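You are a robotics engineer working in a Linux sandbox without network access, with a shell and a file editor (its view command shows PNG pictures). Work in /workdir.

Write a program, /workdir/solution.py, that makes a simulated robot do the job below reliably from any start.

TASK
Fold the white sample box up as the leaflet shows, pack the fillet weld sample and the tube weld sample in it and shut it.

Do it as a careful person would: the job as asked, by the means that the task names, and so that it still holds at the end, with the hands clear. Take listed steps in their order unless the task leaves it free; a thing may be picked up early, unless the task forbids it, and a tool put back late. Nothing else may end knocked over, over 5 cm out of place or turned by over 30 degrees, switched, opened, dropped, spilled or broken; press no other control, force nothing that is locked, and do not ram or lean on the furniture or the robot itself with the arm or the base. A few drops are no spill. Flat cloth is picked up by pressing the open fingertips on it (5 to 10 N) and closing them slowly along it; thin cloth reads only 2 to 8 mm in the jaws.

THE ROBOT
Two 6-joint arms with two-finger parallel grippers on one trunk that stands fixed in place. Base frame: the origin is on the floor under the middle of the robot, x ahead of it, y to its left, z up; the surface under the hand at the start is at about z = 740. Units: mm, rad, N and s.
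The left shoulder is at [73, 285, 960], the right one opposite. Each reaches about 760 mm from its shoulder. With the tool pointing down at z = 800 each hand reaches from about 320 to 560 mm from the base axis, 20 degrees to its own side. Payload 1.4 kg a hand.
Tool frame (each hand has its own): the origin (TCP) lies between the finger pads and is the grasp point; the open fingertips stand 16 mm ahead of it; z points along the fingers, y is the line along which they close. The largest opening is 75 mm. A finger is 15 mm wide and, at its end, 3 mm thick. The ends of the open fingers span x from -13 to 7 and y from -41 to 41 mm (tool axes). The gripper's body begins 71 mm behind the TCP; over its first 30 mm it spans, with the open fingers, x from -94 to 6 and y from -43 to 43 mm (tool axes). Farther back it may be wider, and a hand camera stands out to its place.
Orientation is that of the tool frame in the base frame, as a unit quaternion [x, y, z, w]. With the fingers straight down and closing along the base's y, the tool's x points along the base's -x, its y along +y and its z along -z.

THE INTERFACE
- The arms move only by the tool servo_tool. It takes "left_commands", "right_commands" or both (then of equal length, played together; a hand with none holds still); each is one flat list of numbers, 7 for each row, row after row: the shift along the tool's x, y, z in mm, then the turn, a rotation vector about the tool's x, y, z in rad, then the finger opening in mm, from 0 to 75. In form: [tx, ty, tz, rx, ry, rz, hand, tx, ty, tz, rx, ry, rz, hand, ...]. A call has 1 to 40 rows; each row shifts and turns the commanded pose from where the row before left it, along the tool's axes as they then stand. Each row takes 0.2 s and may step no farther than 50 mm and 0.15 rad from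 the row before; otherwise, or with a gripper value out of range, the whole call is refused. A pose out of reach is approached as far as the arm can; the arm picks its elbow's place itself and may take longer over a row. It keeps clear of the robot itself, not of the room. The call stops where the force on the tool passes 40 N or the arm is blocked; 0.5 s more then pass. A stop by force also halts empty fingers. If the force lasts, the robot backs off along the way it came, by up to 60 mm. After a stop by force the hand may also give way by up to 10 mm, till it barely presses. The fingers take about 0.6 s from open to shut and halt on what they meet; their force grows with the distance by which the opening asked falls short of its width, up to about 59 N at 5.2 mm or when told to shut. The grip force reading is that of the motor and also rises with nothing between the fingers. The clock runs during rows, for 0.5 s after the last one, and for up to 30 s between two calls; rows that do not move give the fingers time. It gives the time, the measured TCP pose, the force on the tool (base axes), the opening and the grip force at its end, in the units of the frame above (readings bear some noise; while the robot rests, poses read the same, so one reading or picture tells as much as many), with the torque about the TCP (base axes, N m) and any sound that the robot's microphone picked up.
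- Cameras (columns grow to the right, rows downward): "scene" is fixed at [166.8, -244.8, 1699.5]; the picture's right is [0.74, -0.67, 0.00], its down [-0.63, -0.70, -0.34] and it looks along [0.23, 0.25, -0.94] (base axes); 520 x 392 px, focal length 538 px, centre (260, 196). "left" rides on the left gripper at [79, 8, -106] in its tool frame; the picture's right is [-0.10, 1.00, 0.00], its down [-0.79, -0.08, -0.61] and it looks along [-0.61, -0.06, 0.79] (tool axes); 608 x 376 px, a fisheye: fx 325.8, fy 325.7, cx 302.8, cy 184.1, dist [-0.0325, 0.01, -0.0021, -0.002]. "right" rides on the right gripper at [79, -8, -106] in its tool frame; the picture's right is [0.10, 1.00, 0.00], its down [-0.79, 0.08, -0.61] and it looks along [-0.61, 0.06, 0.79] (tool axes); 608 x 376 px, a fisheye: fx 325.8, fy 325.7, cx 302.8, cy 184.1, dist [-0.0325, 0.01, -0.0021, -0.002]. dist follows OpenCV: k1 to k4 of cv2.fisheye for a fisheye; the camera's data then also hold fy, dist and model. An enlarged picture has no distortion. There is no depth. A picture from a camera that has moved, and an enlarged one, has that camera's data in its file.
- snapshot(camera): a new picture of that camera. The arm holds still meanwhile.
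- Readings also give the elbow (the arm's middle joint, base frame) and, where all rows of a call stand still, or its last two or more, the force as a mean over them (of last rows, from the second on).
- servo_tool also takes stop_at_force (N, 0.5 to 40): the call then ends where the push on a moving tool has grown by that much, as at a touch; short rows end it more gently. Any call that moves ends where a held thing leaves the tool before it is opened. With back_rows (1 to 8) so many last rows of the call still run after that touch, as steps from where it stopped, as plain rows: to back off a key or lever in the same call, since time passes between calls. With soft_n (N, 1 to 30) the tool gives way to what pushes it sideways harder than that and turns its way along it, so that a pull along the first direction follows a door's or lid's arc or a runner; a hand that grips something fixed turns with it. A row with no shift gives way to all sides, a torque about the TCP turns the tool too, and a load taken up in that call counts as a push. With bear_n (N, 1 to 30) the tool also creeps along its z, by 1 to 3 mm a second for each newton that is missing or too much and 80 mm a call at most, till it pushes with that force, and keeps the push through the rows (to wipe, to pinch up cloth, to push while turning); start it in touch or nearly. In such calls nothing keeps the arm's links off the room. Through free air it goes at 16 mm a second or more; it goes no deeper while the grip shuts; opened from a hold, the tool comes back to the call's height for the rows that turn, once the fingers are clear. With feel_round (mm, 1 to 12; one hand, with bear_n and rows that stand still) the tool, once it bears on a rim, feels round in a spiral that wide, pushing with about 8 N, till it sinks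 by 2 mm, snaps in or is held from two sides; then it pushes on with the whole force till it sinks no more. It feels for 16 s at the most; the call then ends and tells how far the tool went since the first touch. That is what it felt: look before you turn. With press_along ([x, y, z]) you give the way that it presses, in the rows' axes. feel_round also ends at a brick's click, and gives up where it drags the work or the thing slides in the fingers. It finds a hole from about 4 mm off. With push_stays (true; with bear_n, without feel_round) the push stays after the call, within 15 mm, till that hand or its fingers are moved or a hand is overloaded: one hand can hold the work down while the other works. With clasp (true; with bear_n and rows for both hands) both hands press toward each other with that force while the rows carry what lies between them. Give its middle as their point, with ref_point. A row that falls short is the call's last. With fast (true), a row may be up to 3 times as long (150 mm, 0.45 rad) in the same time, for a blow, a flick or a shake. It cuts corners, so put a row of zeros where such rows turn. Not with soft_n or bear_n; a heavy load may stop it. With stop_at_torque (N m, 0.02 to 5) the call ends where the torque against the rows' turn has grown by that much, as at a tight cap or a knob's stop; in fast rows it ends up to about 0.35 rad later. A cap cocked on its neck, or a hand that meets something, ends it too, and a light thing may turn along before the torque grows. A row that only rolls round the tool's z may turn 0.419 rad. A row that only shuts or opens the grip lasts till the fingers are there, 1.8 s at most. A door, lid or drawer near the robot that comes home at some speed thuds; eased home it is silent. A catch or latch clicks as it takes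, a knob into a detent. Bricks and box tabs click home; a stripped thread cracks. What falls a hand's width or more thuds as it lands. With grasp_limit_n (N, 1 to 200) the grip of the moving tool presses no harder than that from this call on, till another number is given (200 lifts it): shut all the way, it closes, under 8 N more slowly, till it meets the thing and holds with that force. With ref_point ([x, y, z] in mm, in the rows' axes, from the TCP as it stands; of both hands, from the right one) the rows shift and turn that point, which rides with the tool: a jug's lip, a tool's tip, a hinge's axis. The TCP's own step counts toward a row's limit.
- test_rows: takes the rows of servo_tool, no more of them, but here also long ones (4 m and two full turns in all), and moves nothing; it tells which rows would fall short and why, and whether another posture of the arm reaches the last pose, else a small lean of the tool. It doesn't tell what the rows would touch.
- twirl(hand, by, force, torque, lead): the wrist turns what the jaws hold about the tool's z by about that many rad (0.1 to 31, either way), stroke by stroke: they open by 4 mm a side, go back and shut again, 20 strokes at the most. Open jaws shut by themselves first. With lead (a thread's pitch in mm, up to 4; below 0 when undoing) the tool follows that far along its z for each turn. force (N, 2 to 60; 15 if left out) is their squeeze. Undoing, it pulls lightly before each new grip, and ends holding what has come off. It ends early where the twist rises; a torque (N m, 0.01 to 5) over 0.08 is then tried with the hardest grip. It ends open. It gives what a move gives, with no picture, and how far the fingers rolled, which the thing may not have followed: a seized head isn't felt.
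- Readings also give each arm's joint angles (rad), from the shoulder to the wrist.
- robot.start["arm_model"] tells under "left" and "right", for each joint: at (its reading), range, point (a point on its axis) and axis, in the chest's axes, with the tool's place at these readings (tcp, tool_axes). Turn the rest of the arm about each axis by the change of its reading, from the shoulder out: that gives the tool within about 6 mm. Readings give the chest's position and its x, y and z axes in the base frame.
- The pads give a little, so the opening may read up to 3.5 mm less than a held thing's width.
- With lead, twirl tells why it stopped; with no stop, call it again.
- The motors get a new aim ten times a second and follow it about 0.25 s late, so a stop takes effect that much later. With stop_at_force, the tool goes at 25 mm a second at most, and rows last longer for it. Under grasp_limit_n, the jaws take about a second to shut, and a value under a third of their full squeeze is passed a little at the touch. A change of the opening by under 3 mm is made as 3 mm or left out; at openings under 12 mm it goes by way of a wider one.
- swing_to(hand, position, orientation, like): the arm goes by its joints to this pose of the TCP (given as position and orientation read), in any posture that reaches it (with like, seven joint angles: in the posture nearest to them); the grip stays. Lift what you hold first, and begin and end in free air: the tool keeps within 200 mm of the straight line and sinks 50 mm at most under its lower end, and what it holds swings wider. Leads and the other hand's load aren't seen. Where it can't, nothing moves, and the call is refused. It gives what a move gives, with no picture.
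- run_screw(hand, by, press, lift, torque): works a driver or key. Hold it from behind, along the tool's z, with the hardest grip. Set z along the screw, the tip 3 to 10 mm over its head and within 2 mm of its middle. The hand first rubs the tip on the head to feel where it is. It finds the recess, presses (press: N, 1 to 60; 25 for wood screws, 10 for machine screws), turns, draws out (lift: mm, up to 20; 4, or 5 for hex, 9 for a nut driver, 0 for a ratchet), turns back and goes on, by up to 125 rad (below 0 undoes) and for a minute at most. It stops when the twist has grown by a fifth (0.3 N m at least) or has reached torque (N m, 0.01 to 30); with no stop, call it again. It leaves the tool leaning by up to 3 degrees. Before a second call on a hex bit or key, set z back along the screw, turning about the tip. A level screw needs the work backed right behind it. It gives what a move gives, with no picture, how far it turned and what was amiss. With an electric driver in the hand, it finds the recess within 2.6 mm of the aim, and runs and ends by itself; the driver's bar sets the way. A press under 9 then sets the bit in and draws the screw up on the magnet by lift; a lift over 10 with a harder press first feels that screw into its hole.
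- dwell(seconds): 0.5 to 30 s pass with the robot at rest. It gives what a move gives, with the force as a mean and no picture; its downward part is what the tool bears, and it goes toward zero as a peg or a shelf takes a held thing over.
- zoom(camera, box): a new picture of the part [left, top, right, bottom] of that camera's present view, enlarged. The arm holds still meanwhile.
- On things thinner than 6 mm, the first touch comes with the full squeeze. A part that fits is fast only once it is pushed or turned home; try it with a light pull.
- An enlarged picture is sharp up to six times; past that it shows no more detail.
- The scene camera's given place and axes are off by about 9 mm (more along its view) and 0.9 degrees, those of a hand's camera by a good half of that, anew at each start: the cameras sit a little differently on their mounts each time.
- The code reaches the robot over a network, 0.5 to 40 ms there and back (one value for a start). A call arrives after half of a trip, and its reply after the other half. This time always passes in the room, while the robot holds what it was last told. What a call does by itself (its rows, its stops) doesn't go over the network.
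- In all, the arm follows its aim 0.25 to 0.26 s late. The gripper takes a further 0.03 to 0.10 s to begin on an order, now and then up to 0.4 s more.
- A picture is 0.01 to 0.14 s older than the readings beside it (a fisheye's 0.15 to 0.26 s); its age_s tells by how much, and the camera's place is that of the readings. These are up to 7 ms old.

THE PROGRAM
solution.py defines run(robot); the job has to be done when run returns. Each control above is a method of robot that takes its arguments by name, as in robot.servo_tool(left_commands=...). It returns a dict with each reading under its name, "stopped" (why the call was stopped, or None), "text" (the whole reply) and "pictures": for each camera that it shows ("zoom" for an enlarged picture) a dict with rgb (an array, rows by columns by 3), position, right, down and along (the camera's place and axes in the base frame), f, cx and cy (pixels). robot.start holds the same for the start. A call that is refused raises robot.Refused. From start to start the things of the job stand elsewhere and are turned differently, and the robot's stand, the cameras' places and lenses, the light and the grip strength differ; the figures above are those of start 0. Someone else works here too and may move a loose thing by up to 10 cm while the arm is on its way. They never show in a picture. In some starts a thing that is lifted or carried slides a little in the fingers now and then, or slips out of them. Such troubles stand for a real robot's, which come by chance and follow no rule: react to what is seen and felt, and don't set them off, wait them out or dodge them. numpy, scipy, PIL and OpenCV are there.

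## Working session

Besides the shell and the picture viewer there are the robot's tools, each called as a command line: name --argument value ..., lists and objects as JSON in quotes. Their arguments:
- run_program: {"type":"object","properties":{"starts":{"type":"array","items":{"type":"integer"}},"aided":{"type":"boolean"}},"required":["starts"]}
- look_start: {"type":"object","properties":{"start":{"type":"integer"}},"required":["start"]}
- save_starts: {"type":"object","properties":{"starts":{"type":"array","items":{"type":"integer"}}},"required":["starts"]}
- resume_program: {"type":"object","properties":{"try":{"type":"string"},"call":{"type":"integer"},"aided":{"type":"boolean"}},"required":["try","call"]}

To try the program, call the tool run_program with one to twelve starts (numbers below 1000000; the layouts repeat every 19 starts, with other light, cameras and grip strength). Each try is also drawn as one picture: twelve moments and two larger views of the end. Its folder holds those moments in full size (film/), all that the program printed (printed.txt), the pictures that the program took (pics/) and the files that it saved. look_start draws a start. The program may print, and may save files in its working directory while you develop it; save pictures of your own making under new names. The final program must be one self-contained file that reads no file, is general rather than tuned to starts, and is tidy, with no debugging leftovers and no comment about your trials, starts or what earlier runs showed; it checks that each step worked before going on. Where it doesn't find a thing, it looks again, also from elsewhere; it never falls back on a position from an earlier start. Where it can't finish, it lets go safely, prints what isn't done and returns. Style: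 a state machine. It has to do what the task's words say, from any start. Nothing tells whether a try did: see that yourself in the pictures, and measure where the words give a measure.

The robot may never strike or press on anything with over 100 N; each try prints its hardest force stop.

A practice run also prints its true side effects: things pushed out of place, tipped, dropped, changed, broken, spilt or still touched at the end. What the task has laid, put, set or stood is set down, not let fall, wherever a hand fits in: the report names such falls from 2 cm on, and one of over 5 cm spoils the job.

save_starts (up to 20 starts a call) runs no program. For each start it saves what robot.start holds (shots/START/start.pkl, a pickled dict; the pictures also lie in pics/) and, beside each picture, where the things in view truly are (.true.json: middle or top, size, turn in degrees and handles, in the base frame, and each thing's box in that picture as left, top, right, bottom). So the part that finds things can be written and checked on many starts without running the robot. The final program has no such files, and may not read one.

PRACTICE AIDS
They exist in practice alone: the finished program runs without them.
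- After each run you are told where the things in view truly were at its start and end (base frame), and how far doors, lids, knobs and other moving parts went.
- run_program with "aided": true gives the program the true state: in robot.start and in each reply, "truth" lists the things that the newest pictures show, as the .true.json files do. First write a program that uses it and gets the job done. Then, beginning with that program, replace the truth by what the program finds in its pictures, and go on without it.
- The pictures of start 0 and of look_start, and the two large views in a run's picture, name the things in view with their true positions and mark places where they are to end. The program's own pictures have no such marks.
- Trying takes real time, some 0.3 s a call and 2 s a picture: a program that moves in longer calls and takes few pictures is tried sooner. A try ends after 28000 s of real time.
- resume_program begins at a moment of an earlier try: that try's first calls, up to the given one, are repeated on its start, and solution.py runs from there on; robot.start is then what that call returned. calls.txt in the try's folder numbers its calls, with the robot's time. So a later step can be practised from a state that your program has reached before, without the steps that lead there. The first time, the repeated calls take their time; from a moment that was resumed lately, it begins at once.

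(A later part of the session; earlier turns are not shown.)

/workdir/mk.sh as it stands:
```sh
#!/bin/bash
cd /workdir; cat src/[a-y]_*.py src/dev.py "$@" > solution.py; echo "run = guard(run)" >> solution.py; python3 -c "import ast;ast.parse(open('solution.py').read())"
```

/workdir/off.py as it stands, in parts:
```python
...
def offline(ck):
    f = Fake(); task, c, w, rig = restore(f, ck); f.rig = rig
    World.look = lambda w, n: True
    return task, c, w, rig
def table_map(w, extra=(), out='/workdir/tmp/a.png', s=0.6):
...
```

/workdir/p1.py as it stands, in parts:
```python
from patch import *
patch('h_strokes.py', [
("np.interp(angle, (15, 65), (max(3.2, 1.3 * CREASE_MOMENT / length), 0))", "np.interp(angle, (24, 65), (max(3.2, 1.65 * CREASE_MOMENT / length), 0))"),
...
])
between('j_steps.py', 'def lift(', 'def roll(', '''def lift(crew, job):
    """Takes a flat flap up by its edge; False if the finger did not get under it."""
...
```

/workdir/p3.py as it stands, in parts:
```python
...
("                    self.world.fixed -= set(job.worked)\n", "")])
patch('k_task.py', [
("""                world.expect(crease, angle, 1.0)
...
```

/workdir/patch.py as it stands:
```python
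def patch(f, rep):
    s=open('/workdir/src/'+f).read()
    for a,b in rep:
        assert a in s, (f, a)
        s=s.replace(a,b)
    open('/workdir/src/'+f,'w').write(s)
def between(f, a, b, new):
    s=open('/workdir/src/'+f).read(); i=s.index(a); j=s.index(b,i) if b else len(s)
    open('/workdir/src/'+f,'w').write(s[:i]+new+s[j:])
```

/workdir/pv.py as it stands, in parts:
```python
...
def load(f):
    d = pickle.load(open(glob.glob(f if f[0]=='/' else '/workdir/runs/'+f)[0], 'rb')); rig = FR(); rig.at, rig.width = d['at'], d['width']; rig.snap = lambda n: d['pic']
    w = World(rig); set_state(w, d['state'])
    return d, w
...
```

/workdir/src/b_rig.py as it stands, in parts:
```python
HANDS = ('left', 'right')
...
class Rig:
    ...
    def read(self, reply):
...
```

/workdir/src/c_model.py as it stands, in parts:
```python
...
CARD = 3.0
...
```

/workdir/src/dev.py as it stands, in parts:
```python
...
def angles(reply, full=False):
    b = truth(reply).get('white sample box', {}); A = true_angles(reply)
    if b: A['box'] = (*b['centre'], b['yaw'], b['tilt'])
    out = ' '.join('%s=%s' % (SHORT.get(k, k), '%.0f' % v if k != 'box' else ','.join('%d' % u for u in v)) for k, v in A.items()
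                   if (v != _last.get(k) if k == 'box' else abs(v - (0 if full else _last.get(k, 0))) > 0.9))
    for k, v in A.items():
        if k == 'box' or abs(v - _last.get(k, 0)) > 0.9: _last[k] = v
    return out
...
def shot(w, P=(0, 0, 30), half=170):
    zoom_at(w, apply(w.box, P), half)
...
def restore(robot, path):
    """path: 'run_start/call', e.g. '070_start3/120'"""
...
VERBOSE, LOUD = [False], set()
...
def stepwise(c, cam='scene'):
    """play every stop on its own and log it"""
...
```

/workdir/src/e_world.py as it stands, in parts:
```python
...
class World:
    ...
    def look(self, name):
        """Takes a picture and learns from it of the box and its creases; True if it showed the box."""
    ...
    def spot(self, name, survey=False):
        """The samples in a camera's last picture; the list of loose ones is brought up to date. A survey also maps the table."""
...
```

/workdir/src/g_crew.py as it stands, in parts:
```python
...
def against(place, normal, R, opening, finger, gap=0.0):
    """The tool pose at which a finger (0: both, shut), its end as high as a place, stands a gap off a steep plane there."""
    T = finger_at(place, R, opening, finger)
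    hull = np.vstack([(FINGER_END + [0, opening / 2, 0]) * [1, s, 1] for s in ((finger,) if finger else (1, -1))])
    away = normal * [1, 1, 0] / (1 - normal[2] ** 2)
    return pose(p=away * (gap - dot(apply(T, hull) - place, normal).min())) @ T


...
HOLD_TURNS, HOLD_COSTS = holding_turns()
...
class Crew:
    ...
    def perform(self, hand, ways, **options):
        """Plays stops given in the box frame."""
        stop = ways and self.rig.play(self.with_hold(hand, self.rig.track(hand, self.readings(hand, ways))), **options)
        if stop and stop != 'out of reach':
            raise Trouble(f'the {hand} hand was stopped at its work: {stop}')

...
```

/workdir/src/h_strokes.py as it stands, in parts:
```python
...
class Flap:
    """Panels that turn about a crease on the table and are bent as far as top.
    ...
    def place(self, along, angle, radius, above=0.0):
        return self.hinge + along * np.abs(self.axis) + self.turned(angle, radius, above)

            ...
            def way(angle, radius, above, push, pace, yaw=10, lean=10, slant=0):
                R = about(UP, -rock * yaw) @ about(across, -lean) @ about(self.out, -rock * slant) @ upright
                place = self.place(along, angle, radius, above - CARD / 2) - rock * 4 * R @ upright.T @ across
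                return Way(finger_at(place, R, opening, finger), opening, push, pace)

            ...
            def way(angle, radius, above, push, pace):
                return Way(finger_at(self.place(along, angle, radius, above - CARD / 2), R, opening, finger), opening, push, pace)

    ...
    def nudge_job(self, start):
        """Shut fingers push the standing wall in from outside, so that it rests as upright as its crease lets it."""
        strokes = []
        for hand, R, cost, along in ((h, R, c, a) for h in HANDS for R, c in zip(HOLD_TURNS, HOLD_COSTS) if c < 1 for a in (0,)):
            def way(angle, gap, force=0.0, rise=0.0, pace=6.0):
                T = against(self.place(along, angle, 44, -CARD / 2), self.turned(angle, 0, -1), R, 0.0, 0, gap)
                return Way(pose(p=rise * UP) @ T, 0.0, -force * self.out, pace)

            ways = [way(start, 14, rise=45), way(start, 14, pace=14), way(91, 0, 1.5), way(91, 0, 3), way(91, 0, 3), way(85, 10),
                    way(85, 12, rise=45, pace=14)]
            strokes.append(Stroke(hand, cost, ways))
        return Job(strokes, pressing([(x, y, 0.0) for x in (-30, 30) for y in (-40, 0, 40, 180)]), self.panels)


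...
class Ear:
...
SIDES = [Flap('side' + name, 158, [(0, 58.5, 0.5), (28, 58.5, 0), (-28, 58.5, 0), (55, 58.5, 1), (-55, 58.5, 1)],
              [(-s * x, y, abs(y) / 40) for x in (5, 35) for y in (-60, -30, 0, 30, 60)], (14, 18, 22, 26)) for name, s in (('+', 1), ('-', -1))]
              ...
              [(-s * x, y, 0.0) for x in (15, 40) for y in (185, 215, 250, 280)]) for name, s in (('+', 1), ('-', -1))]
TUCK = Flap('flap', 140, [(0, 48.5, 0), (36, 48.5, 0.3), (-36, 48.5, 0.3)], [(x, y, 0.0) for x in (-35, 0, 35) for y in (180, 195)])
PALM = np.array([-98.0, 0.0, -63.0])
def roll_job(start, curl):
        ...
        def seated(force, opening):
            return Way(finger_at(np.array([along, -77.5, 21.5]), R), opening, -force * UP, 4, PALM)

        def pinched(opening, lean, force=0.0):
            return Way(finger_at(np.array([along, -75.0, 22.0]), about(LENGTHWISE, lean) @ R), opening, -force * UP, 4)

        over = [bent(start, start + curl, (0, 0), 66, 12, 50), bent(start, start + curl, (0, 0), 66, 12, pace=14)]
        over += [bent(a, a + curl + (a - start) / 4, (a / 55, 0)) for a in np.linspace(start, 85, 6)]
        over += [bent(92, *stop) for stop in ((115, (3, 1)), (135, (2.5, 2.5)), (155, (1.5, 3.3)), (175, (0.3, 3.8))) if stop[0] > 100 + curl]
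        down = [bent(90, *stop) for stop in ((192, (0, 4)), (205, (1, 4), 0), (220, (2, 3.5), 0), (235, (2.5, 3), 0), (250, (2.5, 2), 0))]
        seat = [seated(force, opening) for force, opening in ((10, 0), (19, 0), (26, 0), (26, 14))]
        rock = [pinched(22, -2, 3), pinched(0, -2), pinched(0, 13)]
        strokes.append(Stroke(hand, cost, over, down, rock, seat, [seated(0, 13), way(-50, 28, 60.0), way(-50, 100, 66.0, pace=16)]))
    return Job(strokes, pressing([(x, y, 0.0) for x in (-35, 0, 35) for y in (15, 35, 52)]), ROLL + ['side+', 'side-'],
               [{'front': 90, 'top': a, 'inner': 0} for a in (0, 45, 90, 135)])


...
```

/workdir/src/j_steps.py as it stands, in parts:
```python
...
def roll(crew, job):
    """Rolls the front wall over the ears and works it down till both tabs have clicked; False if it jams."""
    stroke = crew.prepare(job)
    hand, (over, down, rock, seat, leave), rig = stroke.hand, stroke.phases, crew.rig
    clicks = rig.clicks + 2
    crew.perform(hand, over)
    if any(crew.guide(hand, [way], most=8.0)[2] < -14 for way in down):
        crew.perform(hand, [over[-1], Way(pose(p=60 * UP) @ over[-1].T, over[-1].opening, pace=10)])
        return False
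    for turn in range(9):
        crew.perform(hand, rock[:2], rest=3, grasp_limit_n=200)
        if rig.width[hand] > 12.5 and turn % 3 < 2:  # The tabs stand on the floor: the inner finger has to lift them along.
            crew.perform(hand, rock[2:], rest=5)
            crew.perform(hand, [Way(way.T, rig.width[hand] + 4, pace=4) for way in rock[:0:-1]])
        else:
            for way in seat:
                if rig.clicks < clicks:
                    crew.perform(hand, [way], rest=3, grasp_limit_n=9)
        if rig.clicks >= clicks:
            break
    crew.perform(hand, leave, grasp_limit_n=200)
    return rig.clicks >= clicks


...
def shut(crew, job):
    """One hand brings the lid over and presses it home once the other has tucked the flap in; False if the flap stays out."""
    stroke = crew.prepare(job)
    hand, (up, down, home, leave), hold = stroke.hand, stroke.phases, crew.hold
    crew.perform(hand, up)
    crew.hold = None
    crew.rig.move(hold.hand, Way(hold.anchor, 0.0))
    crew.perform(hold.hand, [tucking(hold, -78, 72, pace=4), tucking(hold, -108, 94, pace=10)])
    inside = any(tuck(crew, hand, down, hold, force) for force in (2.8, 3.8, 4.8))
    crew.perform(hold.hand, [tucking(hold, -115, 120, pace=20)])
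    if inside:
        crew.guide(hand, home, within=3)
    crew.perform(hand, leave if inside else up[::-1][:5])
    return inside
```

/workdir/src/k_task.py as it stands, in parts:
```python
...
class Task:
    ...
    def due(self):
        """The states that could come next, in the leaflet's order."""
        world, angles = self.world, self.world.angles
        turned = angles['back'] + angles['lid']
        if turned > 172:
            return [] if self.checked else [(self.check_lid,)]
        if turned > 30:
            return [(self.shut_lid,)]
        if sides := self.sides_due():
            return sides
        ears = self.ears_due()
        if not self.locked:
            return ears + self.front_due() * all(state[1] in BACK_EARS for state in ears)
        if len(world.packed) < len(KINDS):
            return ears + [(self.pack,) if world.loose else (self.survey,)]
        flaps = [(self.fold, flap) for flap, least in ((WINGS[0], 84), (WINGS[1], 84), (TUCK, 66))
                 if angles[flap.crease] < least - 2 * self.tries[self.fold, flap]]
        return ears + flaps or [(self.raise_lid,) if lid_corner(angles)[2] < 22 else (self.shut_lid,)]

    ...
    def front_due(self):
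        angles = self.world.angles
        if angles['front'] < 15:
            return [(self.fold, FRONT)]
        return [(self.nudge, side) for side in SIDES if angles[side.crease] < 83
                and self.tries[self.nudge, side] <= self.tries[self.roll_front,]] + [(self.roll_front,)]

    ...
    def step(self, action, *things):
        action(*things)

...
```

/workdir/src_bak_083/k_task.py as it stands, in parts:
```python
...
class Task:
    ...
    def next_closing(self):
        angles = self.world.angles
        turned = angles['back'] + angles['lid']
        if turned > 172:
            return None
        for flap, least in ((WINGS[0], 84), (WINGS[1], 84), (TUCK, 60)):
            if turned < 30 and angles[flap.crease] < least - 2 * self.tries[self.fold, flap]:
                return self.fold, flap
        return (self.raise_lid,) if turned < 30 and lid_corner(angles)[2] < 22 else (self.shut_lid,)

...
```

resume_program --try "runs/090_start5" --call 347 --aided true

```text
start 5: the program ran to its end; ended at 693 s after 10 calls; force stops 0; side effects: sample box is still touched; sample box front is still touched; sample box inner is still touched; sample box roll is still touched; picture: runs/092_start5/film.png
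truly, at the start (base frame, mm): white sample box middle [469.0, 127.0, 741.0], turned 9.0 degrees; fillet weld sample middle [575.0, -111.0, 749.0], turned 61.0 degrees; white sample box inside top [469.0, 129.0, 743.0], turned 9.0 degrees; tube weld sample middle [413.0, -221.0, 751.0], turned 122.0 degrees; white sample box left side middle [365.0, 110.0, 741.0], turned to -0.0 degrees (shut 90.0, open 0.0); white sample box left back ear middle [348.0, 216.0, 741.0], turned to 0.0 degrees (shut 90.0, open 0.0); white sample box left front ear middle [383.0, 4.0, 741.0], turned to -0.0 degrees (shut 90.0, open 0.0); white sample box back wall middle [451.0, 237.0, 741.0], turned to -0.0 degrees (shut 90.0, open 0.0); white sample box left lid wing middle [340.0, 329.0, 741.0], turned to 0.0 degrees (shut 90.0, open 0.0); white sample box front wall middle [487.0, 18.0, 741.0], turned to -0.0 degrees (shut 90.0, open 0.0); white sample box lid middle [434.0, 341.0, 741.0], turned to 0.0 degrees (shut 90.0, open 0.0); white sample box wall top middle [493.0, -14.0, 741.0], turned to -0.0 degrees (shut 90.0, open 0.0); white sample box inner wall middle [498.0, -45.0, 741.0], turned to -0.0 degrees (shut 90.0, open 0.0); white sample box right side middle [574.0, 145.0, 741.0], turned to -0.0 degrees (shut 90.0, open 0.0); white sample box right back ear middle [556.0, 251.0, 741.0], turned to 0.0 degrees (shut 90.0, open 0.0); white sample box right front ear middle [591.0, 38.0, 741.0], turned to -0.0 degrees (shut 90.0, open 0.0)
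truly, at the end (base frame, mm): white sample box middle [379.0, 72.0, 741.0], turned 0.0 degrees; fillet weld sample middle [575.0, -111.0, 749.0], turned 61.0 degrees; white sample box inside top [379.0, 73.0, 743.0], turned 0.0 degrees; tube weld sample middle [413.0, -221.0, 751.0], turned 122.0 degrees; white sample box left front ear middle [331.0, -7.0, 771.0], turned to 89.6 degrees (shut 90.0, open 0.0); white sample box inner wall middle [379.0, -4.0, 772.0], turned to 98.2 degrees (shut 90.0, open 0.0); white sample box front wall middle [379.0, -10.0, 771.0], turned to 89.7 degrees (shut 90.0, open 0.0); white sample box wall top middle [379.0, -7.0, 800.0], turned to 82.2 degrees (shut 90.0, open 0.0); white sample box left back ear middle [332.0, 148.0, 771.0], turned to 93.6 degrees (shut 90.0, open 0.0); white sample box right back ear middle [427.0, 145.0, 771.0], turned to 98.6 degrees (shut 90.0, open 0.0); white sample box back wall middle [380.0, 182.0, 741.0], turned to 0.0 degrees (shut 90.0, open 0.0); white sample box left side middle [302.0, 72.0, 771.0], turned to 88.8 degrees (shut 90.0, open 0.0); white sample box right side middle [456.0, 71.0, 771.0], turned to 88.8 degrees (shut 90.0, open 0.0); white sample box lid middle [380.0, 288.0, 741.0], turned to -0.0 degrees (shut 90.0, open 0.0); white sample box left lid wing middle [285.0, 291.0, 742.0], turned to 0.1 degrees (shut 90.0, open 0.0); white sample box right lid wing middle [474.0, 291.0, 742.0], turned to 0.1 degrees (shut 90.0, open 0.0)
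truly, parts that move: white sample box left side turns from 90 (shut) to 0 (open) degrees: -0 at the start, -0 to 88.8 on the way, 88.8 at the end; white sample box left back ear turns from 90 (shut) to 0 (open) degrees: 0 at the start, 0 to 93.6 on the way, 93.6 at the end; white sample box left front ear turns from 90 (shut) to 0 (open) degrees: -0 at the start, -0 to 90 on the way, 89.6 at the end; white sample box back wall turns from 90 (shut) to 0 (open) degrees: -0 at the start, -0 to -0 on the way, 0 at the end; white sample box left lid wing turns from 90 (shut) to 0 (open) degrees: 0 at the start, 0 to 0.1 on the way, 0.1 at the end; white sample box front wall turns from 90 (shut) to 0 (open) degrees: -0 at the start, -0 to 90.5 on the way, 89.7 at the end; white sample box lid turns from 90 (shut) to 0 (open) degrees: 0 at the start, 0 to 0 on the way, -0 at the end; white sample box wall top turns from 90 (shut) to 0 (open) degrees: -0 at the start, -0 to 82.2 on the way, 82.2 at the end
```

```bash
cd /workdir && cat runs/092_start5/log.txt | cut -c1-170
```

```text
start w9.1 sq51 tip [-48.6 -76.5  28.6] turn [ 4.2  0.5 -1. ] F90.5 T56.4 I122.5 y-74.8 z5.5 0
seat 10 200 w8.2 sq48 tip [-50.1 -77.1  27.1] turn [ 0.5  1.5 -0.1] F90.4 T59.6 I120.0 y-75.3 z5.1 0
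seat 20 200 w8.2 sq48 tip [-51.4 -77.   25.1] turn [ 0.3  2.2 -0.2] F90.4 T59.9 I119.6 y-75.2 z5.1 0
seat 28 200 w8.2 sq49 tip [-53.6 -78.   21.3] turn [ 0.   2.8 -0.4] F90.4 T60.0 I119.6 y-75.3 z5.1 0
seat 28 40 w8.2 sq49 tip [-53.6 -78.   21.3] turn [ 0.   2.8 -0.4] F90.4 T60.0 I119.6 y-75.3 z5.1 0
seat 28 28 w8.5 sq27 tip [-54.  -78.2  20.5] turn [-0.   3.  -0.6] F90.4 T60.2 I119.3 y-75.2 z5.1 0
seat 28 20 w8.6 sq21 tip [-53.6 -77.9  21.5] turn [ 0.1  2.8 -0.5] F90.4 T60.6 I119.0 y-75.2 z5.0 0
seat 28 14 w8.8 sq16 tip [-54.5 -78.8  19.6] turn [-0.2  3.  -0.6] F90.4 T61.0 I118.6 y-75.2 z5.0 0
seat 28 9 w9.0 sq11 tip [-54.7 -78.9  19.2] turn [-0.3  3.  -0.6] F90.2 T64.8 I115.0 y-75.2 z4.6 0
   !! call 357 servo_tool None :: heard: click, click
seat 28 5 w9.3 sq7 tip [-54.2 -78.4  18.6] turn [-0.1  2.9 -0.4] F89.7 T82.2 I98.2 y-75.3 z2.7 0
```

```bash
cd /workdir && python3 - <<'E'
from patch import *
patch('h_strokes.py',[("""        seat = [seated(force, opening) for force, opening in ((10, 0), (19, 0), (26, 0), (26, 14))]
""","""        seat = [seated(27, 0), seated(27, 14)]
""")])
patch('j_steps.py',[("""    for turn in range(9):
""","""    for turn in range(12):
"""),("""            for way in seat:
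                if rig.clicks < clicks:
                    crew.perform(hand, [way], rest=3, grasp_limit_n=9)
""","""            for squeeze in (200, 28, 14, 9, 5, 3, 0):  # The pinch keeps the tabs over their slots as it lets the palm through.
                if rig.clicks < clicks:
                    crew.perform(hand, [seat[squeeze == 0]], rest=3, grasp_limit_n=squeeze or 3)
""")])
E
cat > exp21.py <<'E'


def run(robot):
    task, c, w, rig = restore(robot, '087_start5/310')
    LOUD.add('nudge'); stepwise(c)
    task.step(task.nudge, SIDES[1])
    shot(w) if 0 else None
E
./mk.sh exp21.py
```

```text
(no output)
```

resume_program --try "runs/087_start5" --call 310 --aided true

```text
start 5: the program ran to its end; ended at 631 s after 20 calls; force stops 0; side effects: sample box lid is still touched; picture: runs/093_start5/film.png
truly, at the start (base frame, mm): white sample box middle [469.0, 127.0, 741.0], turned 9.0 degrees; fillet weld sample middle [575.0, -111.0, 749.0], turned 61.0 degrees; white sample box inside top [469.0, 129.0, 743.0], turned 9.0 degrees; tube weld sample middle [413.0, -221.0, 751.0], turned 122.0 degrees; white sample box left side middle [365.0, 110.0, 741.0], turned to -0.0 degrees (shut 90.0, open 0.0); white sample box left back ear middle [348.0, 216.0, 741.0], turned to 0.0 degrees (shut 90.0, open 0.0); white sample box left front ear middle [383.0, 4.0, 741.0], turned to -0.0 degrees (shut 90.0, open 0.0); white sample box back wall middle [451.0, 237.0, 741.0], turned to -0.0 degrees (shut 90.0, open 0.0); white sample box left lid wing middle [340.0, 329.0, 741.0], turned to 0.0 degrees (shut 90.0, open 0.0); white sample box front wall middle [487.0, 18.0, 741.0], turned to -0.0 degrees (shut 90.0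, open 0.0); white sample box lid middle [434.0, 341.0, 741.0], turned to 0.0 degrees (shut 90.0, open 0.0); white sample box wall top middle [493.0, -14.0, 741.0], turned to -0.0 degrees (shut 90.0, open 0.0); white sample box inner wall middle [498.0, -45.0, 741.0], turned to -0.0 degrees (shut 90.0, open 0.0); white sample box right side middle [574.0, 145.0, 741.0], turned to -0.0 degrees (shut 90.0, open 0.0); white sample box right back ear middle [556.0, 251.0, 741.0], turned to 0.0 degrees (shut 90.0, open 0.0); white sample box right front ear middle [591.0, 38.0, 741.0], turned to -0.0 degrees (shut 90.0, open 0.0)
truly, at the end (base frame, mm): white sample box middle [380.0, 72.0, 742.0], turned 0.0 degrees; fillet weld sample middle [575.0, -111.0, 749.0], turned 61.0 degrees; white sample box inside top [380.0, 74.0, 743.0], turned 0.0 degrees; tube weld sample middle [413.0, -221.0, 751.0], turned 122.0 degrees; white sample box lid middle [379.0, 288.0, 741.0], turned to 0.0 degrees (shut 90.0, open 0.0); white sample box left lid wing middle [284.0, 291.0, 742.0], turned to 0.1 degrees (shut 90.0, open 0.0); white sample box back wall middle [379.0, 183.0, 741.0], turned to -0.0 degrees (shut 90.0, open 0.0); white sample box left side middle [299.0, 72.0, 770.0], turned to 83.0 degrees (shut 90.0, open 0.0); white sample box left back ear middle [328.0, 148.0, 774.0], turned to 93.6 degrees (shut 90.0, open 0.0); white sample box left front ear middle [329.0, -4.0, 774.0], turned to 94.3 degrees (shut 90.0, open 0.0); white sample box right lid wing middle [473.0, 292.0, 742.0], turned to 0.1 degrees (shut 90.0, open 0.0); white sample box right back ear middle [430.0, 146.0, 774.0], turned to 98.6 degrees (shut 90.0, open 0.0); white sample box lid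 flap middle [378.0, 389.0, 741.0], turned to 0.0 degrees (shut 90.0, open 0.0); white sample box front wall middle [380.0, -35.0, 755.0], turned to 28.1 degrees (shut 90.0, open 0.0); white sample box wall top middle [380.0, -64.0, 771.0], turned to 0.6 degrees (shut 90.0, open 0.0); white sample box right front ear middle [431.0, -4.0, 774.0], turned to 93.8 degrees (shut 90.0, open 0.0)
truly, parts that move: white sample box left side turns from 90 (shut) to 0 (open) degrees: -0 at the start, -0 to 151.2 on the way, 83 at the end; white sample box left back ear turns from 90 (shut) to 0 (open) degrees: 0 at the start, -36 to 172 on the way, 93.6 at the end; white sample box left front ear turns from 90 (shut) to 0 (open) degrees: -0 at the start, -45.5 to 172 on the way, 94.3 at the end; white sample box back wall turns from 90 (shut) to 0 (open) degrees: -0 at the start, -1.1 to 0.7 on the way, -0 at the end; white sample box left lid wing turns from 90 (shut) to 0 (open) degrees: 0 at the start, 0 to 0.1 on the way, 0.1 at the end; white sample box front wall turns from 90 (shut) to 0 (open) degrees: -0 at the start, -1 to 74.6 on the way, 28.1 at the end; white sample box lid turns from 90 (shut) to 0 (open) degrees: 0 at the start, 0 to 0 on the way, 0 at the end; white sample box wall top turns from 90 (shut) to 0 (open) degrees: -0 at the start, -0.2 to 11.7 on the way, 0.6 at the end
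```

```bash
cd /workdir && cat runs/093_start5/log.txt | cut -c1-170; grep -h -A8 "STATE.*nudge" runs/08[2-7]*/log.txt | grep "STATE.*nudge\|^  =" | cut -c1-120
```

```text
STATE 310 t0 cpu0 nudge side-
  look 316 l 0.98/132 err [-1  0  0] 
  look 321 r 0.85/238 err [-3 -1  0] 
 job 322 r z[  0   0 -10] x[-9  5  0] hold [-30 180] z[  0   0 -10] 
   sees S+=83 S-=83 be+=99 be-=94 fe-=94 F=28 box=380,72,742,0,0
   . r [-143    1   93] off [0 1 4] push [ 0. -0. -0.] 
   . r [-144   -1   46] off [-1 -1  2] push [ 0. -0. -0.] fe+=94
   . r [-106    4   48] off [11  4  3] push [ 2. -0. -0.] 
   . r [-97   3  48] off [20  3  3] push [ 3. -0. -0.] 
   . r [-97   3  48] off [20  3  3] push [ 3. -0. -0.] 
   . r [-132    1   46] off [3 1 2] push [ 0. -0. -0.] 
   . r [-136   -1   92] off [ 2 -1  2] push [ 0. -0. -0.] 
STATE 416 t857 cpu208 nudge side+
STATE 440 t935 cpu244 nudge side-
  = S-=82 B=-2 L=1 box=360,68,742,-2,0 | est 
STATE 300 t555 cpu67 nudge side+
  = S+=89 box=395,61,741,1,0 | est S+=88
STATE 269 t537 cpu131 nudge side+
  = S+=89 box=396,-78,741,-30,0 | est S+=89
STATE 290 t543 cpu104 nudge side+
  = S+=89 box=399,70,741,-30,0 | est S+=88
STATE 306 t573 cpu106 nudge side-
  = box=399,70,742,-30,0 | est 
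STATE 374 t643 cpu74 nudge side+
  = S+=90 | est S+=90
STATE 390 t676 cpu76 nudge side-
STATE 310 t601 cpu113 nudge side-
  = box=380,72,742,0,0 | est 
STATE 309 t563 cpu87 nudge side+
  = S+=90 | est S+=89
```

```bash
cd /workdir && python3 - <<'E'
from patch import *
patch('h_strokes.py',[("""        for hand, R, cost, along in ((h, R, c, a) for h in HANDS for R, c in zip(HOLD_TURNS, HOLD_COSTS) if c < 1 for a in (0,)):
""","""        for hand, (R, cost) in itertools.product(HANDS, zip(HOLD_TURNS[HOLD_COSTS < 1], HOLD_COSTS)):
"""),("T = against(self.place(along, angle, 44, -CARD / 2)","T = against(self.place(0, angle, 22, -CARD / 2)"),
("ways = [way(start, 14, rise=45), way(start, 14, pace=14), way(91, 0, 1.5), way(91, 0, 3), way(91, 0, 3), way(85, 10),\n                    way(85, 12, rise=45, pace=14)]",
 "ways = [way(start, 14, rise=60), way(start, 14, pace=14), way(91, 0, 1.5), way(91, 0, 3), way(91, 0, 3), way(85, 10),\n                    way(85, 12, rise=60, pace=14)]")])
patch('k_task.py',[("if angles[side.crease] < 83\n","if angles[side.crease] < 85\n")])
E
awk '/STATE 481/,0' runs/087_start11/log.txt | grep -v "look" | cut -c1-200 | head -90
```

```text
STATE 481 t925 cpu181 fold flap
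 job 495 l z[  0  -2 -10] x[-10   2   0] hold [  0 180] z[  0   3 -10] 
   under: fl=7 box=392,-135,741,3,0 | rise [-2 -8  2] fl=70 | top [ 0 -5 -8]  fl=161
  = fl=83 | est fl=83
STATE 516 t976 cpu184 raise_lid
 job 528 l z[ 0 -6 -8] x[-10   0   0] hold [  0 -78] z[ 0  5 -8] 
   under: L=3 box=392,-134,741,3,0 | rise   | top [-1 -3  0]  L=14
  = L=-1 | est B=9 L=4
STATE 538 t1011 cpu186 shut_lid
 job 542 l z[ 0 -7 -7] x[-10   0   0] hold [  0 -78] z[ 0  5 -8] 
   . l tip [ -1.7   5.1 133.5] w 0 miss [ 2  2 -6] felt [ 0 -1 -2] | B=90 L=46
   . r tip [   1.9 -114.1   92.8] w 0 miss [-2 -1  1] felt [0 0 0] | 
   . l tip [ -2.   -7.4 110. ] w 0 miss [ 2  1 -2] felt [ 0  0 -1] | L=61
   . r tip [ -0.8 -61.9  91. ] w 0 miss [ 0 -6 -2] felt [0 1 0] | fl=116
   & l tip [ -1.8  -9.4 103.4] w 0 miss [ 2  0 -2] felt [ 0  0 -1] | B=89 L=67 fl=118
   & r tip [ -1.8 -61.   79.4] w 0 miss [ 1 -7  0] felt [0 0 1] | 
   & l tip [ -2.  -11.8  94.4] w 0 miss [ 2 -1 -1] felt [ 0  0 -1] | B=88 L=74
   & r tip [ -3.5 -63.1  68.9] w 0 miss [ 3 -7  1] felt [0 0 1] | 
   & l tip [ -1.3 -14.4  83. ] w 0 miss [ 1 -2 -1] felt [ 0 -1 -1] | L=81 fl=114
   & r tip [ -2.1 -68.9  68.6] w 0 miss [ 2 -7  0] felt [0 0 1] | 
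   . r tip [   2.5 -114.1   92.5] w 0 miss [-2 -1  2] felt [ 0 -1  1] | fl=94
   . r tip [   1.1 -120.3  118. ] w 0 miss [-1 -2  2] felt [ 0 -1  1] | 
   . l tip [ -2.1 -17.5  68.9] w 0 miss [ 2 -4  6] felt [ 0  0 -1] | L=88 fl=91
   . l tip [  1.1 -22.2  74.4] w 0 miss [-1  1  1] felt [0 0 1] | L=87
   . l tip [  2.1 -29.1  70.1] w 0 miss [-2  2 -8] felt [0 0 0] | B=89 fl=92
   . l tip [  0.4 -27.1  61.3] w 0 miss [0 1 1] felt [ 0  1 -1] | L=92 fl=88
   . l tip [  1.3 -26.5 124.5] w 0 miss [-1  0 -2] felt [0 1 1] | B=85 L=67 fl=84
  = be+=89 be-=90 B=51 L=54 | est B=43 L=61 w+=88 w-=88 fl=88
STATE 564 t1057 cpu190 shut_lid
 job 573 l z[ 2 -7 -7] x[-10  -2  -2] hold [  0 -78] z[ 0  5 -8] 
   . l tip [ -1.6 -13.9 188.5] w 0 miss [  2  18 -61] felt [  4  -8 -11] | be+=99 be-=94 T=85 I=95 B=63 L=58 w+=90 box=393,-141,773,3,23
   . r tip [   1.1 -113.9   89.9] w 0 miss [-1 -1  4] felt [ 0 -2  2] | be+=108 be-=102 B=66 L=56 w-=89
   . l tip [  0.9 -45.8 191.9] w 0 miss [  0  35 -84] felt [  4  -5 -12] | be+=111 be-=106 B=67 box=394,-146,783,3,31
   !! call 578 servo_tool stopped in row 4 (left hand): the arm was blocked (hand on something outside); the commanded pose is now the measured one :: stopped in row 4 (left hand): the arm was blocked
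 TROUBLE 578 the left hand was stopped at its work: stopped in row 4 (left hand): the arm was blocked (hand on something outside); the commanded pose is now the measured one
  = S-=89 be+=96 be-=93 T=84 B=46 L=49 w+=88 w-=84 box=393,-134,741,3,0 | est L=51 w+=16 w-=85 fl=83
STATE 584 t1088 cpu193 shut_lid
 job 598 l z[ 2 -6 -8] x[-10  -1  -2] hold [  0 -78] z[ 0  5 -8] 
   . l tip [  6.8  49.4 159.2] w 0 miss [ -8 -41 -31] felt [  5 -22 -20] | F=90 B=62 L=57 w-=83 box=400,-137,741,-2,0
   . r tip [  -3.6 -111.    88.8] w 0 miss [ 3 -4  5] felt [-1 -2  1] | F=90 B=63 L=56 w-=82 box=401,-194,741,-1,0
   . l tip [  2.4   0.5 113.4] w 0 miss [-2 -7 -6] felt [ 0 -3 -3] | box=402,-215,741,-1,0
   . l tip [  1.7   0.7 112. ] w 0 miss [-2 -7 -4] felt [ 0 -4 -4] | 
   . l tip [  1.    1.5 106.8] w 0 miss [-1 -7  1] felt [-1 -4 -5] | box=402,-217,741,-1,0
   . r tip [ -6.8 -56.9  87.2] w 0 miss [  6 -11   2] felt [ 0 -1  1] | B=64
   & l tip [  1.1   2.3 104.1] w 0 miss [ -1 -11  -3] felt [ 0 -4 -3] | 
   & r tip [ -7.1 -55.4  76.9] w 0 miss [  6 -12   2] felt [-1 -2  2] | 
   & l tip [ 1.4 -2.  95.8] w 0 miss [ -2 -11  -2] felt [ 0 -4 -4] | L=55 box=402,-226,741,-1,0
   & r tip [ -8.2 -57.4  66.9] w 0 miss [  7 -12   3] felt [ 0 -2  1] | 
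   & l tip [ 2.3 -6.4 86.3] w 0 miss [ -2 -10  -5] felt [ 0 -4 -4] | box=402,-236,741,-1,0
   & r tip [ -6.6 -63.   67.5] w 0 miss [  6 -12   2] felt [ 0 -2  1] | 
   . r tip [  -3.7 -110.6   88.8] w 0 miss [ 3 -4  5] felt [-1 -2  2] | 
   . r tip [  -4.  -118.   114.2] w 0 miss [ 4 -4  6] felt [-1 -2  2] | 
   . l tip [ 0.3 -6.  68.6] w 0 miss [ -1 -15   7] felt [ 0 -3 -3] | B=58 L=59 box=402,-249,741,0,0
   . l tip [ -0.5 -14.   72.5] w 0 miss [ 0 -7  3] felt [-1 -2  1] | B=65 L=54 box=402,-251,741,0,0
   . l tip [  0.1 -21.7  78.4] w 0 miss [ 0  0 -3] felt [-1 -1  3] | B=67 L=52 box=402,-254,741,0,0
   . l tip [  3.1 -29.2  76.4] w 0 miss [ -3   2 -14] felt [ 0 -3 -2] | box=404,-262,741,0,0
   . l tip [  0.6 -21.3  64. ] w 0 miss [-1 -5 -2] felt [-1 -2 -5] | B=65 L=54 fl=83
   . l tip [ -6.5 -11.2  44.4] w 0 miss [  6 -14  18] felt [-1 -3 -3] | B=48 box=404,-270,741,1,0
   . l tip [  1.  -14.6 113.6] w 0 miss [ -1 -11   9] felt [ 0 -2  0] | B=46 L=52 box=404,-271,741,2,0
  =  | est B=48 w+=88 w-=88
STATE 626 t1151 cpu199 shut_lid
   !! call 630 servo_tool stopped in row 14 (right hand): the arm was blocked; the commanded pose is now the measured one :: the right forearm leant on something, up to 15 N | stopped in row 14 (right
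 TROUBLE 630 the right hand was stopped on its way: stopped in row 14 (right hand): the arm was blocked; the commanded pose is now the measured one
STATE 630 t1161 cpu200 shut_lid
   !! call 632 servo_tool stopped in row 4 (right hand): the arm was blocked (forearm on something outside); the commanded pose is now the measured one :: the right forearm leant on something, up to 2
 TROUBLE 632 the right hand was stopped on its way: stopped in row 4 (right hand): the arm was blocked (forearm on something outside); the commanded pose is now the measured one
STATE 632 t1163 cpu200 shut_lid
   !! call 634 servo_tool None :: the right forearm leant on something, up to 30 N
   !! call 636 servo_tool stopped in row 3 (right hand): the arm was blocked (forearm on something outside); the commanded pose is now the measured one :: the right forearm leant on something, up to 4
 TROUBLE 636 the right hand was stopped at its work: stopped in row 3 (right hand): the arm was blocked (forearm on something outside); the commanded pose is now the measured one
END t1169 cpu201 shut lid failed (the right hand was stopped at its work: stopped in row 3 (right hand): the arm was blocked (forearm on something outside); the commanded pose is now the measured one)
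```

```bash
cd /workdir && for f in runs/07[3-9]*/log.txt runs/08[0-7]*/log.txt; do if grep -q "fold flap" $f; then echo "== $f"; awk '/fold flap/{p=1} p' $f | grep "under: fl\|^  = \|STATE\|END" | cut -c1-130 | sed 's/box=[-0-9,]*//g' | head -9; fi; done; awk '/shut_lid/{p=1} p' runs/087_start8/log.txt | grep -v look | cut -c1-140
```

```text
== runs/073_start12/log.txt
STATE 601 t1052 cpu173 fold flap
   under: fl=13 | rise [ 1 -7  5] fl=69 | top [ 1 -9  0]  fl=144
  = fl=74 | est fl=75
STATE 643 t1109 cpu176 raise_lid
  =  | est B=2 L=9 w+=85
STATE 665 t1146 cpu177 shut_lid
  = S+=89 be+=103 be-=103 B=8 fl=74  | est B=86 L=90 w+=102
END t1204 cpu181 None S+=89 S-=89 be+=103 be-=103 fe+=90 fe-=90 F=90 T=88 I=91 B=8 w-=91 fl=74
== runs/073_start7/log.txt
STATE 557 t1011 cpu164 fold flap
   under: fl=13  | rise [2 2 4] fl=56 | top [  3 -11  -1]  fl=145
  = fl=74 | est fl=76
STATE 587 t1052 cpu165 raise_lid
  =  | est B=4 L=8
STATE 608 t1086 cpu167 shut_lid
  = be+=90 be-=90 B=88 L=94 fl=85  | est B=86 L=91
END t1130 cpu169 None S+=91 S-=91 be+=90 be-=90 fe-=90 F=90 T=82 I=98 B=88 L=94 w+=90 w-=90 fl=85
== runs/079_start3/log.txt
STATE 540 t1016 cpu169 fold flap
STATE 545 t1030 cpu170 fold flap
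STATE 545 t1030 cpu171 fold flap
STATE 545 t1030 cpu172 fold flap
STATE 545 t1030 cpu173 fold flap
END t1030 cpu174 fold failed (no free way for the right hand) S+=91 S-=90 be+=91 be-=88 fe+=90 F=90 T=83 I=96 w+=92 w-=91 
== runs/082_start0/log.txt
STATE 648 t1333 cpu310 fold flap
   under: fl=14 | rise [ 0 -7  5] fl=71 | top [  0 -12   2]  fl=144
  = fl=74 | est fl=82
STATE 682 t1382 cpu311 raise_lid
  = L=-1 | est B=12 L=-4
STATE 704 t1421 cpu315 shut_lid
  = be-=89 L=51 fl=52  | est B=48 L=53
STATE 734 t1478 cpu320 shut_lid
  = S+=91 S-=91 L=52 fl=53  | est B=45 L=55
== runs/082_start1/log.txt
STATE 512 t977 cpu151 fold flap
   under: fl=8  | rise [-4 -4  1] fl=67 | top [-1 -8 -3]  fl=148
  = fl=76 | est fl=77
STATE 546 t1027 cpu153 raise_lid
  =  | est L=6
STATE 570 t1065 cpu156 raise_lid
  =  | est 
STATE 586 t1088 cpu159 raise_lid
  = be-=77 | est L=8
== runs/082_start6/log.txt
STATE 480 t914 cpu185 fold flap
   under: fl=15  | rise [-1 -6  4] fl=69 | top [-1 -9 -2]  fl=148
  = fl=76 | est fl=77
STATE 514 t963 cpu188 raise_lid
  = L=8 | est B=4 L=13
STATE 537 t999 cpu191 shut_lid
  = fe+=90 B=88 L=93 fl=87 | est B=87 L=89
END t1064 cpu195 None S+=89 S-=89 be+=90 be-=90 fe+=90 F=90 T=82 I=97 B=88 L=93 w+=90 w-=90 fl=87
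== runs/087_start11/log.txt
STATE 481 t925 cpu181 fold flap
   under: fl=7  | rise [-2 -8  2] fl=70 | top [ 0 -5 -8]  fl=161
  = fl=83 | est fl=83
STATE 516 t976 cpu184 raise_lid
  = L=-1 | est B=9 L=4
STATE 538 t1011 cpu186 shut_lid
  = be+=89 be-=90 B=51 L=54 | est B=43 L=61 w+=88 w-=88 fl=88
STATE 564 t1057 cpu190 shut_lid
  = S-=89 be+=96 be-=93 T=84 B=46 L=49 w+=88 w-=84  | est L=51 w+=16 w-=85 fl=83
== runs/087_start8/log.txt
STATE 495 t941 cpu165 fold flap
   under: fl=10 | rise [2 0 4] fl=58 | top [ 2 -8 -2]  fl=155
  = fl=80 | est fl=80
STATE 526 t988 cpu167 raise_lid
  =  | est 
STATE 550 t1024 cpu170 raise_lid
  = L=5 | est B=9 L=6
STATE 566 t1047 cpu172 shut_lid
  =  | est B=91 L=88 w+=88 fl=88
STATE 566 t1047 cpu172 shut_lid
 job 570 l z[ 0 -7 -7] x[-10   0   0] hold [  0 -78] z[ 0  5 -8] 
   . l tip [ -1.7   5.9 128.1] w 0 miss [2 2 0] felt [-1  2  0] | B=90 L=46
   . r tip [  -0.4 -115.4   95.4] w 0 miss [ 0  0 -1] felt [ 0  0 -1] | F=90
   . l tip [ -1.4  -7.2 104.5] w 0 miss [2 1 3] felt [-1  2  0] | L=63
   . r tip [ -1.4 -64.6  91.1] w 0 miss [ 1 -3 -2] felt [0 1 0] | fl=121
   & l tip [-1.  -8.4 97.2] w 0 miss [ 1 -1  4] felt [-1  1 -1] | B=88 L=70 fl=122
   & r tip [ -1.8 -64.2  79.4] w 0 miss [ 2 -4  0] felt [-1  1  1] | 
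   & l tip [ -1.3 -10.4  88.2] w 0 miss [ 2 -2  5] felt [-1  1  0] | B=87 L=77 fl=124
   & r tip [ -2.8 -65.6  70.1] w 0 miss [ 3 -4  0] felt [0 1 1] | 
   & l tip [ -1.2 -13.3  78.1] w 0 miss [ 1 -3  3] felt [-1  1 -1] | L=83 fl=119 box=393,-102,741,0,0
   & r tip [ -3.8 -73.6  68.8] w 0 miss [ 4 -2  0] felt [ 0  2 -1] | 
   . r tip [   0.1 -115.2   95.4] w 0 miss [ 0  0 -1] felt [ 0  0 -1] | fl=93
   . r tip [  -0.8 -122.7  121.6] w 0 miss [ 1  1 -2] felt [ 0  1 -1] | be+=90 be-=90
   . l tip [ -1.2 -16.7  63.7] w 0 miss [ 2 -4 11] felt [-1  1  0] | B=89 L=90 fl=90
   . l tip [  1.5 -24.6  71.6] w 0 miss [-1  3  4] felt [-1  2  2] | B=88 L=89
   . l tip [  1.4 -26.7  74.3] w 0 miss [-1  5  1] felt [-1  3  2] | 
   . l tip [  4.1 -32.4  74.4] w 0 miss [ -4   5 -12] felt [-1  2  2] | 
   . l tip [  1.3 -26.6  57.8] w 0 miss [-1  0  5] felt [-1  3  0] | L=94 fl=85
   . l tip [  0.2 -26.8  58.4] w 0 miss [0 0 4] felt [-1  3  1] | 
   . l tip [  1.2 -27.6 119.7] w 0 miss [-1  1  3] felt [-1  2  1] | L=93 fl=87
  =  | est B=91 L=88 w+=88 fl=88
STATE 597 t1102 cpu177 check_lid
END t1114 cpu178 None S+=90 S-=91 be-=90 F=90 T=90 I=90 B=88 L=93 w-=90 fl=87
```

```bash
cd /workdir && python3 - <<'E'
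from patch import *
patch('h_strokes.py',[("TUCK = Flap('flap', 140,","TUCK = Flap('flap', 125,")])
patch('j_steps.py',[("for force in (2.8, 3.8, 4.8))","for force in (3.2, 4.2, 5.2))")])
patch('k_task.py',[("(TUCK, 66))","(TUCK, 60))")])
E
grep -v "look" runs/087_start14/log.txt | cut -c1-150 | awk '/STATE/{s=$0; next} {if(s){print s; s=""} print}' | grep -v "under:" | head -75
cat > t53.py <<'E'
exec(open('/workdir/off.py').read())
task,c,w,rig=offline(sys.argv[1]); table_map(w); print(w.belief.x[:3]*[1,1,57.3], {k:round(v) for k,v in w.angles.items()}, [(t.kind.name,t.T[:2,3].round(),round(t.score,2)) for t in w.loose])
E
python3 t53.py 087_start14/414
```

```text
STATE 35 t33 cpu5 fold_side side+
 job 44 l z[ -2   0 -10] x[-2 10  0] hold [-35  30] z[  3   0 -10] 
  = S+=89 be+=-27 fe+=-23 | est S+=89 be+=-27 fe+=-22
STATE 68 t90 cpu16 fold_side side-
 job 82 r z[  2   0 -10] x[ 2 10  0] hold [35  0] z[ -3  -2 -10] 
  = S-=88 be-=-20 fe-=-16 | est S-=88 be-=-22 fe-=-14
STATE 110 t156 cpu19 turn_ear back ear+
 job 124 l z[ -1   0 -10] x[4 9 0] hold [-30 -50] z[  0   0 -10] 
  = S+=87 be+=44 | est be+=45
STATE 127 t192 cpu21 squash_ear back ear+
 job 139 l z[  0  -2 -10] x[ 0 10 -2] hold [ -30 -170] z[  0   0 -10] 
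  = S+=90 be+=52 box=320,122,742,48,0 | est S+=90 be+=54
STATE 150 t226 cpu23 squash_ear back ear+
 job 154 l z[  0   0 -10] x[ 0 10  0] hold [ -30 -170] z[  0   0 -10] 
  = S+=86 be+=68 box=317,119,742,49,0 | est S+=86 be+=71
STATE 167 t247 cpu25 squash_ear back ear+
 job 171 l z[  0   0 -10] x[ 0 10  0] hold [ -30 -170] z[  0   0 -10] 
  = S+=81 be+=94 | est S+=81 be+=96
STATE 179 t267 cpu26 turn_ear back ear-
 SHUNT [371.7 181.4  49.9]
  -> box=379,178,742,50,0
 job 203 l z[  1   0 -10] x[-3  9  0] hold [ -30 -170] z[  2  -3 -10] 
  = be-=47 | est be-=48
STATE 206 t320 cpu30 squash_ear back ear-
 SHUNT [369.  220.4  42.6]
 TROUBLE 208 the right hand cannot reach
STATE 210 t331 cpu32 squash_ear back ear-
 SHUNT [369.  220.4  42.6]
  -> box=381,214,742,42,0
 SHUNT [375. 175.  60.]
  -> box=386,177,742,60,0
 SHUNT [390.5 138.1  69. ]
  -> box=403,142,742,70,0
 job 245 r z[  0   0 -10] x[ 0 10  0] hold [ 30 180] z[ -3   0 -10] 
  = S-=78 be-=94 | est S-=79 be-=96
STATE 253 t408 cpu43 turn_ear front ear+
 SHUNT [300. 175.  60.]
  -> box=318,175,742,59,0
 SHUNT [292.4 115.4  67.9]
  -> S-=77 box=307,124,742,68,0
 job 283 l z[ 1 -4 -9] x[-4  8 -5] hold [ -30 -170] z[  3   2 -10] 
  = S+=88 fe+=46 | est S+=86 fe+=45
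STATE 286 t480 cpu55 squash_ear front ear+
 job 298 l z[  0  -2 -10] x[ 0 10 -2] hold [ -30 -170] z[  3   2 -10] 
  = S+=83 fe+=94 box=306,124,742,68,0 | est S+=83 fe+=93
STATE 306 t515 cpu57 turn_ear front ear-
 job 321 r z[-1 -5 -9] x[ 3  9 -5] hold [  30 -170] z[-5  0 -8] 
  = S-=87 fe-=56 | est fe-=62
STATE 324 t555 cpu61 squash_ear front ear-
 job 328 r z[  0   0 -10] x[ 0 10  0] hold [  30 -170] z[-5  0 -8] 
  = S-=82 fe-=93 | est S-=82 fe-=93
STATE 336 t576 cpu64 fold front
 SHUNT [300. 175.  30.]
  -> box=312,173,742,32,0
 job 356 r z[  0   2 -10] x[-10  -2   0] hold [ 0 10] z[  0   0 -10] 
  = F=27 T=0 I=1 | est F=27
STATE 374 t643 cpu74 nudge side+
 job 388 l z[  0   0 -10] x[ 0 10  0] hold [-30 -40] z[  0   0 -10] 
  = S+=90 | est S+=90
STATE 390 t676 cpu76 nudge side-
 SHUNT [300. 175.  45.]
  -> box=311,174,742,44,0
 job 412 r z[  0   0 -10] x[ 0 10  0] hold [30 40] z[ -2  -3 -10] 
  = S-=89 box=311,174,741,44,0 | est S-=88
STATE 414 t744 cpu103 roll_front
 TROUBLE 414 no room to work on the front
STATE 450 t790 cpu114 roll_front
 TROUBLE 450 no room to work on the front
STATE 481 t824 cpu125 roll_front
 TROUBLE 481 no room to work on the front
STATE 512 t858 cpu136 roll_front
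 TROUBLE 512 no room to work on the front
STATE 543 t892 cpu145 roll_front
 TROUBLE 543 no room to work on the front
STATE 574 t925 cpu153 roll_front
[303.7 175.2  44.9] {'side+': 90, 'side-': 88, 'back ear+': 94, 'back ear-': 94, 'front ear+': 94, 'front ear-': 93, 'front': 27, 'top': -1, 'inner': -1, 'back': 0, 'lid': 0, 'wing+': 0, 'wing-': 0, 'flap': 0} [('tube weld sample', array([514., -59.]), 0.0), ('fillet weld sample', array([ 464., -141.]), 0.0), ('fillet weld sample', array([478., 283.]), 0.0), ('tube weld sample', array([-240.,  619.]), 0.0), ('tube weld sample', array([ 257., -137.]), 0.0)]
```

View /workdir/tmp/a.png

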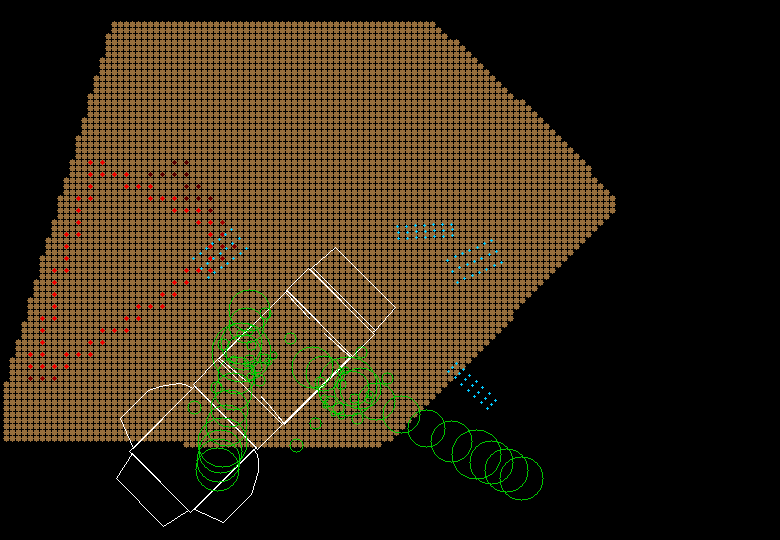

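```bash
cd /workdir && cat pv.py | head -50; grep -h "spot" runs/087_start14/log.txt | cut -c1-160 | head -12
```

```text
from viz import *
import time
class FR: pass
def set_state(w, d):
    d = copy.deepcopy(d); w.belief.__dict__.update(d.pop('belief')); w.table.__dict__.update(d.pop('table', {}))
    for k in ('loose', 'packed'): d[k] = [Sample(KINDS[i], T) for i, T in d[k]]
    w.__dict__.update(d)
def load(f):
    d = pickle.load(open(glob.glob(f if f[0]=='/' else '/workdir/runs/'+f)[0], 'rb')); rig = FR(); rig.at, rig.width = d['at'], d['width']; rig.snap = lambda n: d['pic']
    w = World(rig); set_state(w, d['state'])
    return d, w
def overlay(w, v, x, s=1):
    e = Edges(v, w.camera(v, x)[0], x[:17]); h = e.hits(1.5) / e.weight
    im = cv2.resize(np.clip(v.cam.rgb * (190 / np.percentile(v.cam.rgb, 97)), 0, 255).astype(np.uint8), None, fx=s, fy=s)
    for p, k in zip(e.uv, h): cv2.circle(im, tuple(int(u) for u in (p + .5) * s), 1, (0, 255, 0) if k > 0.5 else (255, 0, 0), -1)
    return im
def show(files, cols=3, s=1, scale=1):
    ims = []
    for f in files:
        d, w = load(f); w.look(d['cam']); ims.append(overlay(w, w.views[d['cam']], w.belief.x, s))
    sheet(ims, cols, scale=scale, labels=[f.split('/')[-1][:5] for f in files])
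  look   spot  tub/tub [-11  10] 0 fil/fil [-7  9] 2 | loose 2
  look   spot  fil/fil [-12   2] -1 | loose 2
  look   spot  tub/tub [-13   5] 2 fil/fil [-11   3] 0 | loose 2
  look   spot  tub/tub [-762  681] 38 | loose 3
  look   spot  tub/tub [-9  4] 0 fil/fil [-7  4] 2 | loose 3
  look   spot  tub/tub [-10   4] 0 | loose 3
  look   spot  tub/tub [-9  5] 2 fil/fil [-7  6] 0 | loose 3
  look   spot  tub/tub [-8  3] 0 | loose 3
  look   spot  fil/tub [6 4] -1 fil/tub [-44 345] 35 tub/fil [-213    7] -68 | loose 5
  look   spot  tub/tub [-8  3] 0 fil/fil [-6  3] -1 | loose 5
  look   spot  tub/tub [-758  684] 34 | loose 5
  look   spot  tub/tub [-11   9] 2 fil/fil [-7  7] 2 | loose 5
```

```bash
cd /workdir && cat > t54.py <<'E'
from pv import *
import glob, sys
rows=[]
for run in sorted(glob.glob('/workdir/runs/087_start*')+glob.glob('/workdir/runs/082_start*')):
    files=sorted(glob.glob(run+'/d*.pkl'))
    T={}
    for f in files[:12]:
        for n,t in pickle.load(open(f,'rb'))['truth'].items():
            if 'weld sample' in n: T.setdefault(n,np.array(t['centre'][:2]))
    out=''
    for f in files[:10]:
        d,w=load(f); w.look(d['cam'])
        if not w.found: continue
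        for s in w.spot(d['cam']):
            n=min(T,key=lambda n:np.linalg.norm(T[n]-s.T[:2,3])); e=np.linalg.norm(T[n]-s.T[:2,3])
            out+=' %s%s%.0f'%(d['cam'][0], ('=' if n==s.kind.name else '~') if e<35 else '!', 100*s.score)+('(%d,%d)'%tuple(s.T[:2,3]) if e>=35 else '')
    print(run[-10:],out)
E
python3 t54.py
```

```text
082_start0  s=86 s=78 l=87 l=90 l=87 l=89 l=94 s=86 s=65 s!60(322,613) r=89 r=80 r=86 r=95
082_start1  l!79(468,-215) l=60 l=90 l=78 l~77 l=84 l=69 s!63(613,-966) r=90 r=82 r=89 r=84 r=65
82_start11  l=92 l=89 l=93 l=91 l!66(677,124) l=91 s=86 r=88 r=86 r=79 r=81
82_start14  l=88 l=77 l=82 l=90 l=83 r=61 r=88 r=85 r=91 r~66
082_start6  s=89 s~74 l!73(778,533) l!68(894,370) r=87 r=88
87_start10  l=86 l~78 l!63(430,792) l=90 l=81 l=88 r=85 r=91 r=87 r!61(694,338)
87_start11  l=91 l=89 l=93 l=91 l=90 s=85 r=88 r=86 r=80 r=81
87_start14  l=88 l=77 l=82 l=90 l=83 s!64(-239,618) r=88 r=85 r=91 r~66
087_start5  s=87 s~78 l=76 l!72(391,810) l=66 l=85 l=89 l=73 l=89 r=70 r=87 r=82 r=85
087_start8  s=83 s=81 l=86 l!66(684,272) l!66(384,799) l=82 l=84 l=75 s=83 s=80 r=87 r=90 r=87 r=90
087_start9  l!61(345,741) l=86 l~76 s=66 s!66(328,751) r=89 r=83 r=85 r=82 r!63(562,-150)
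```

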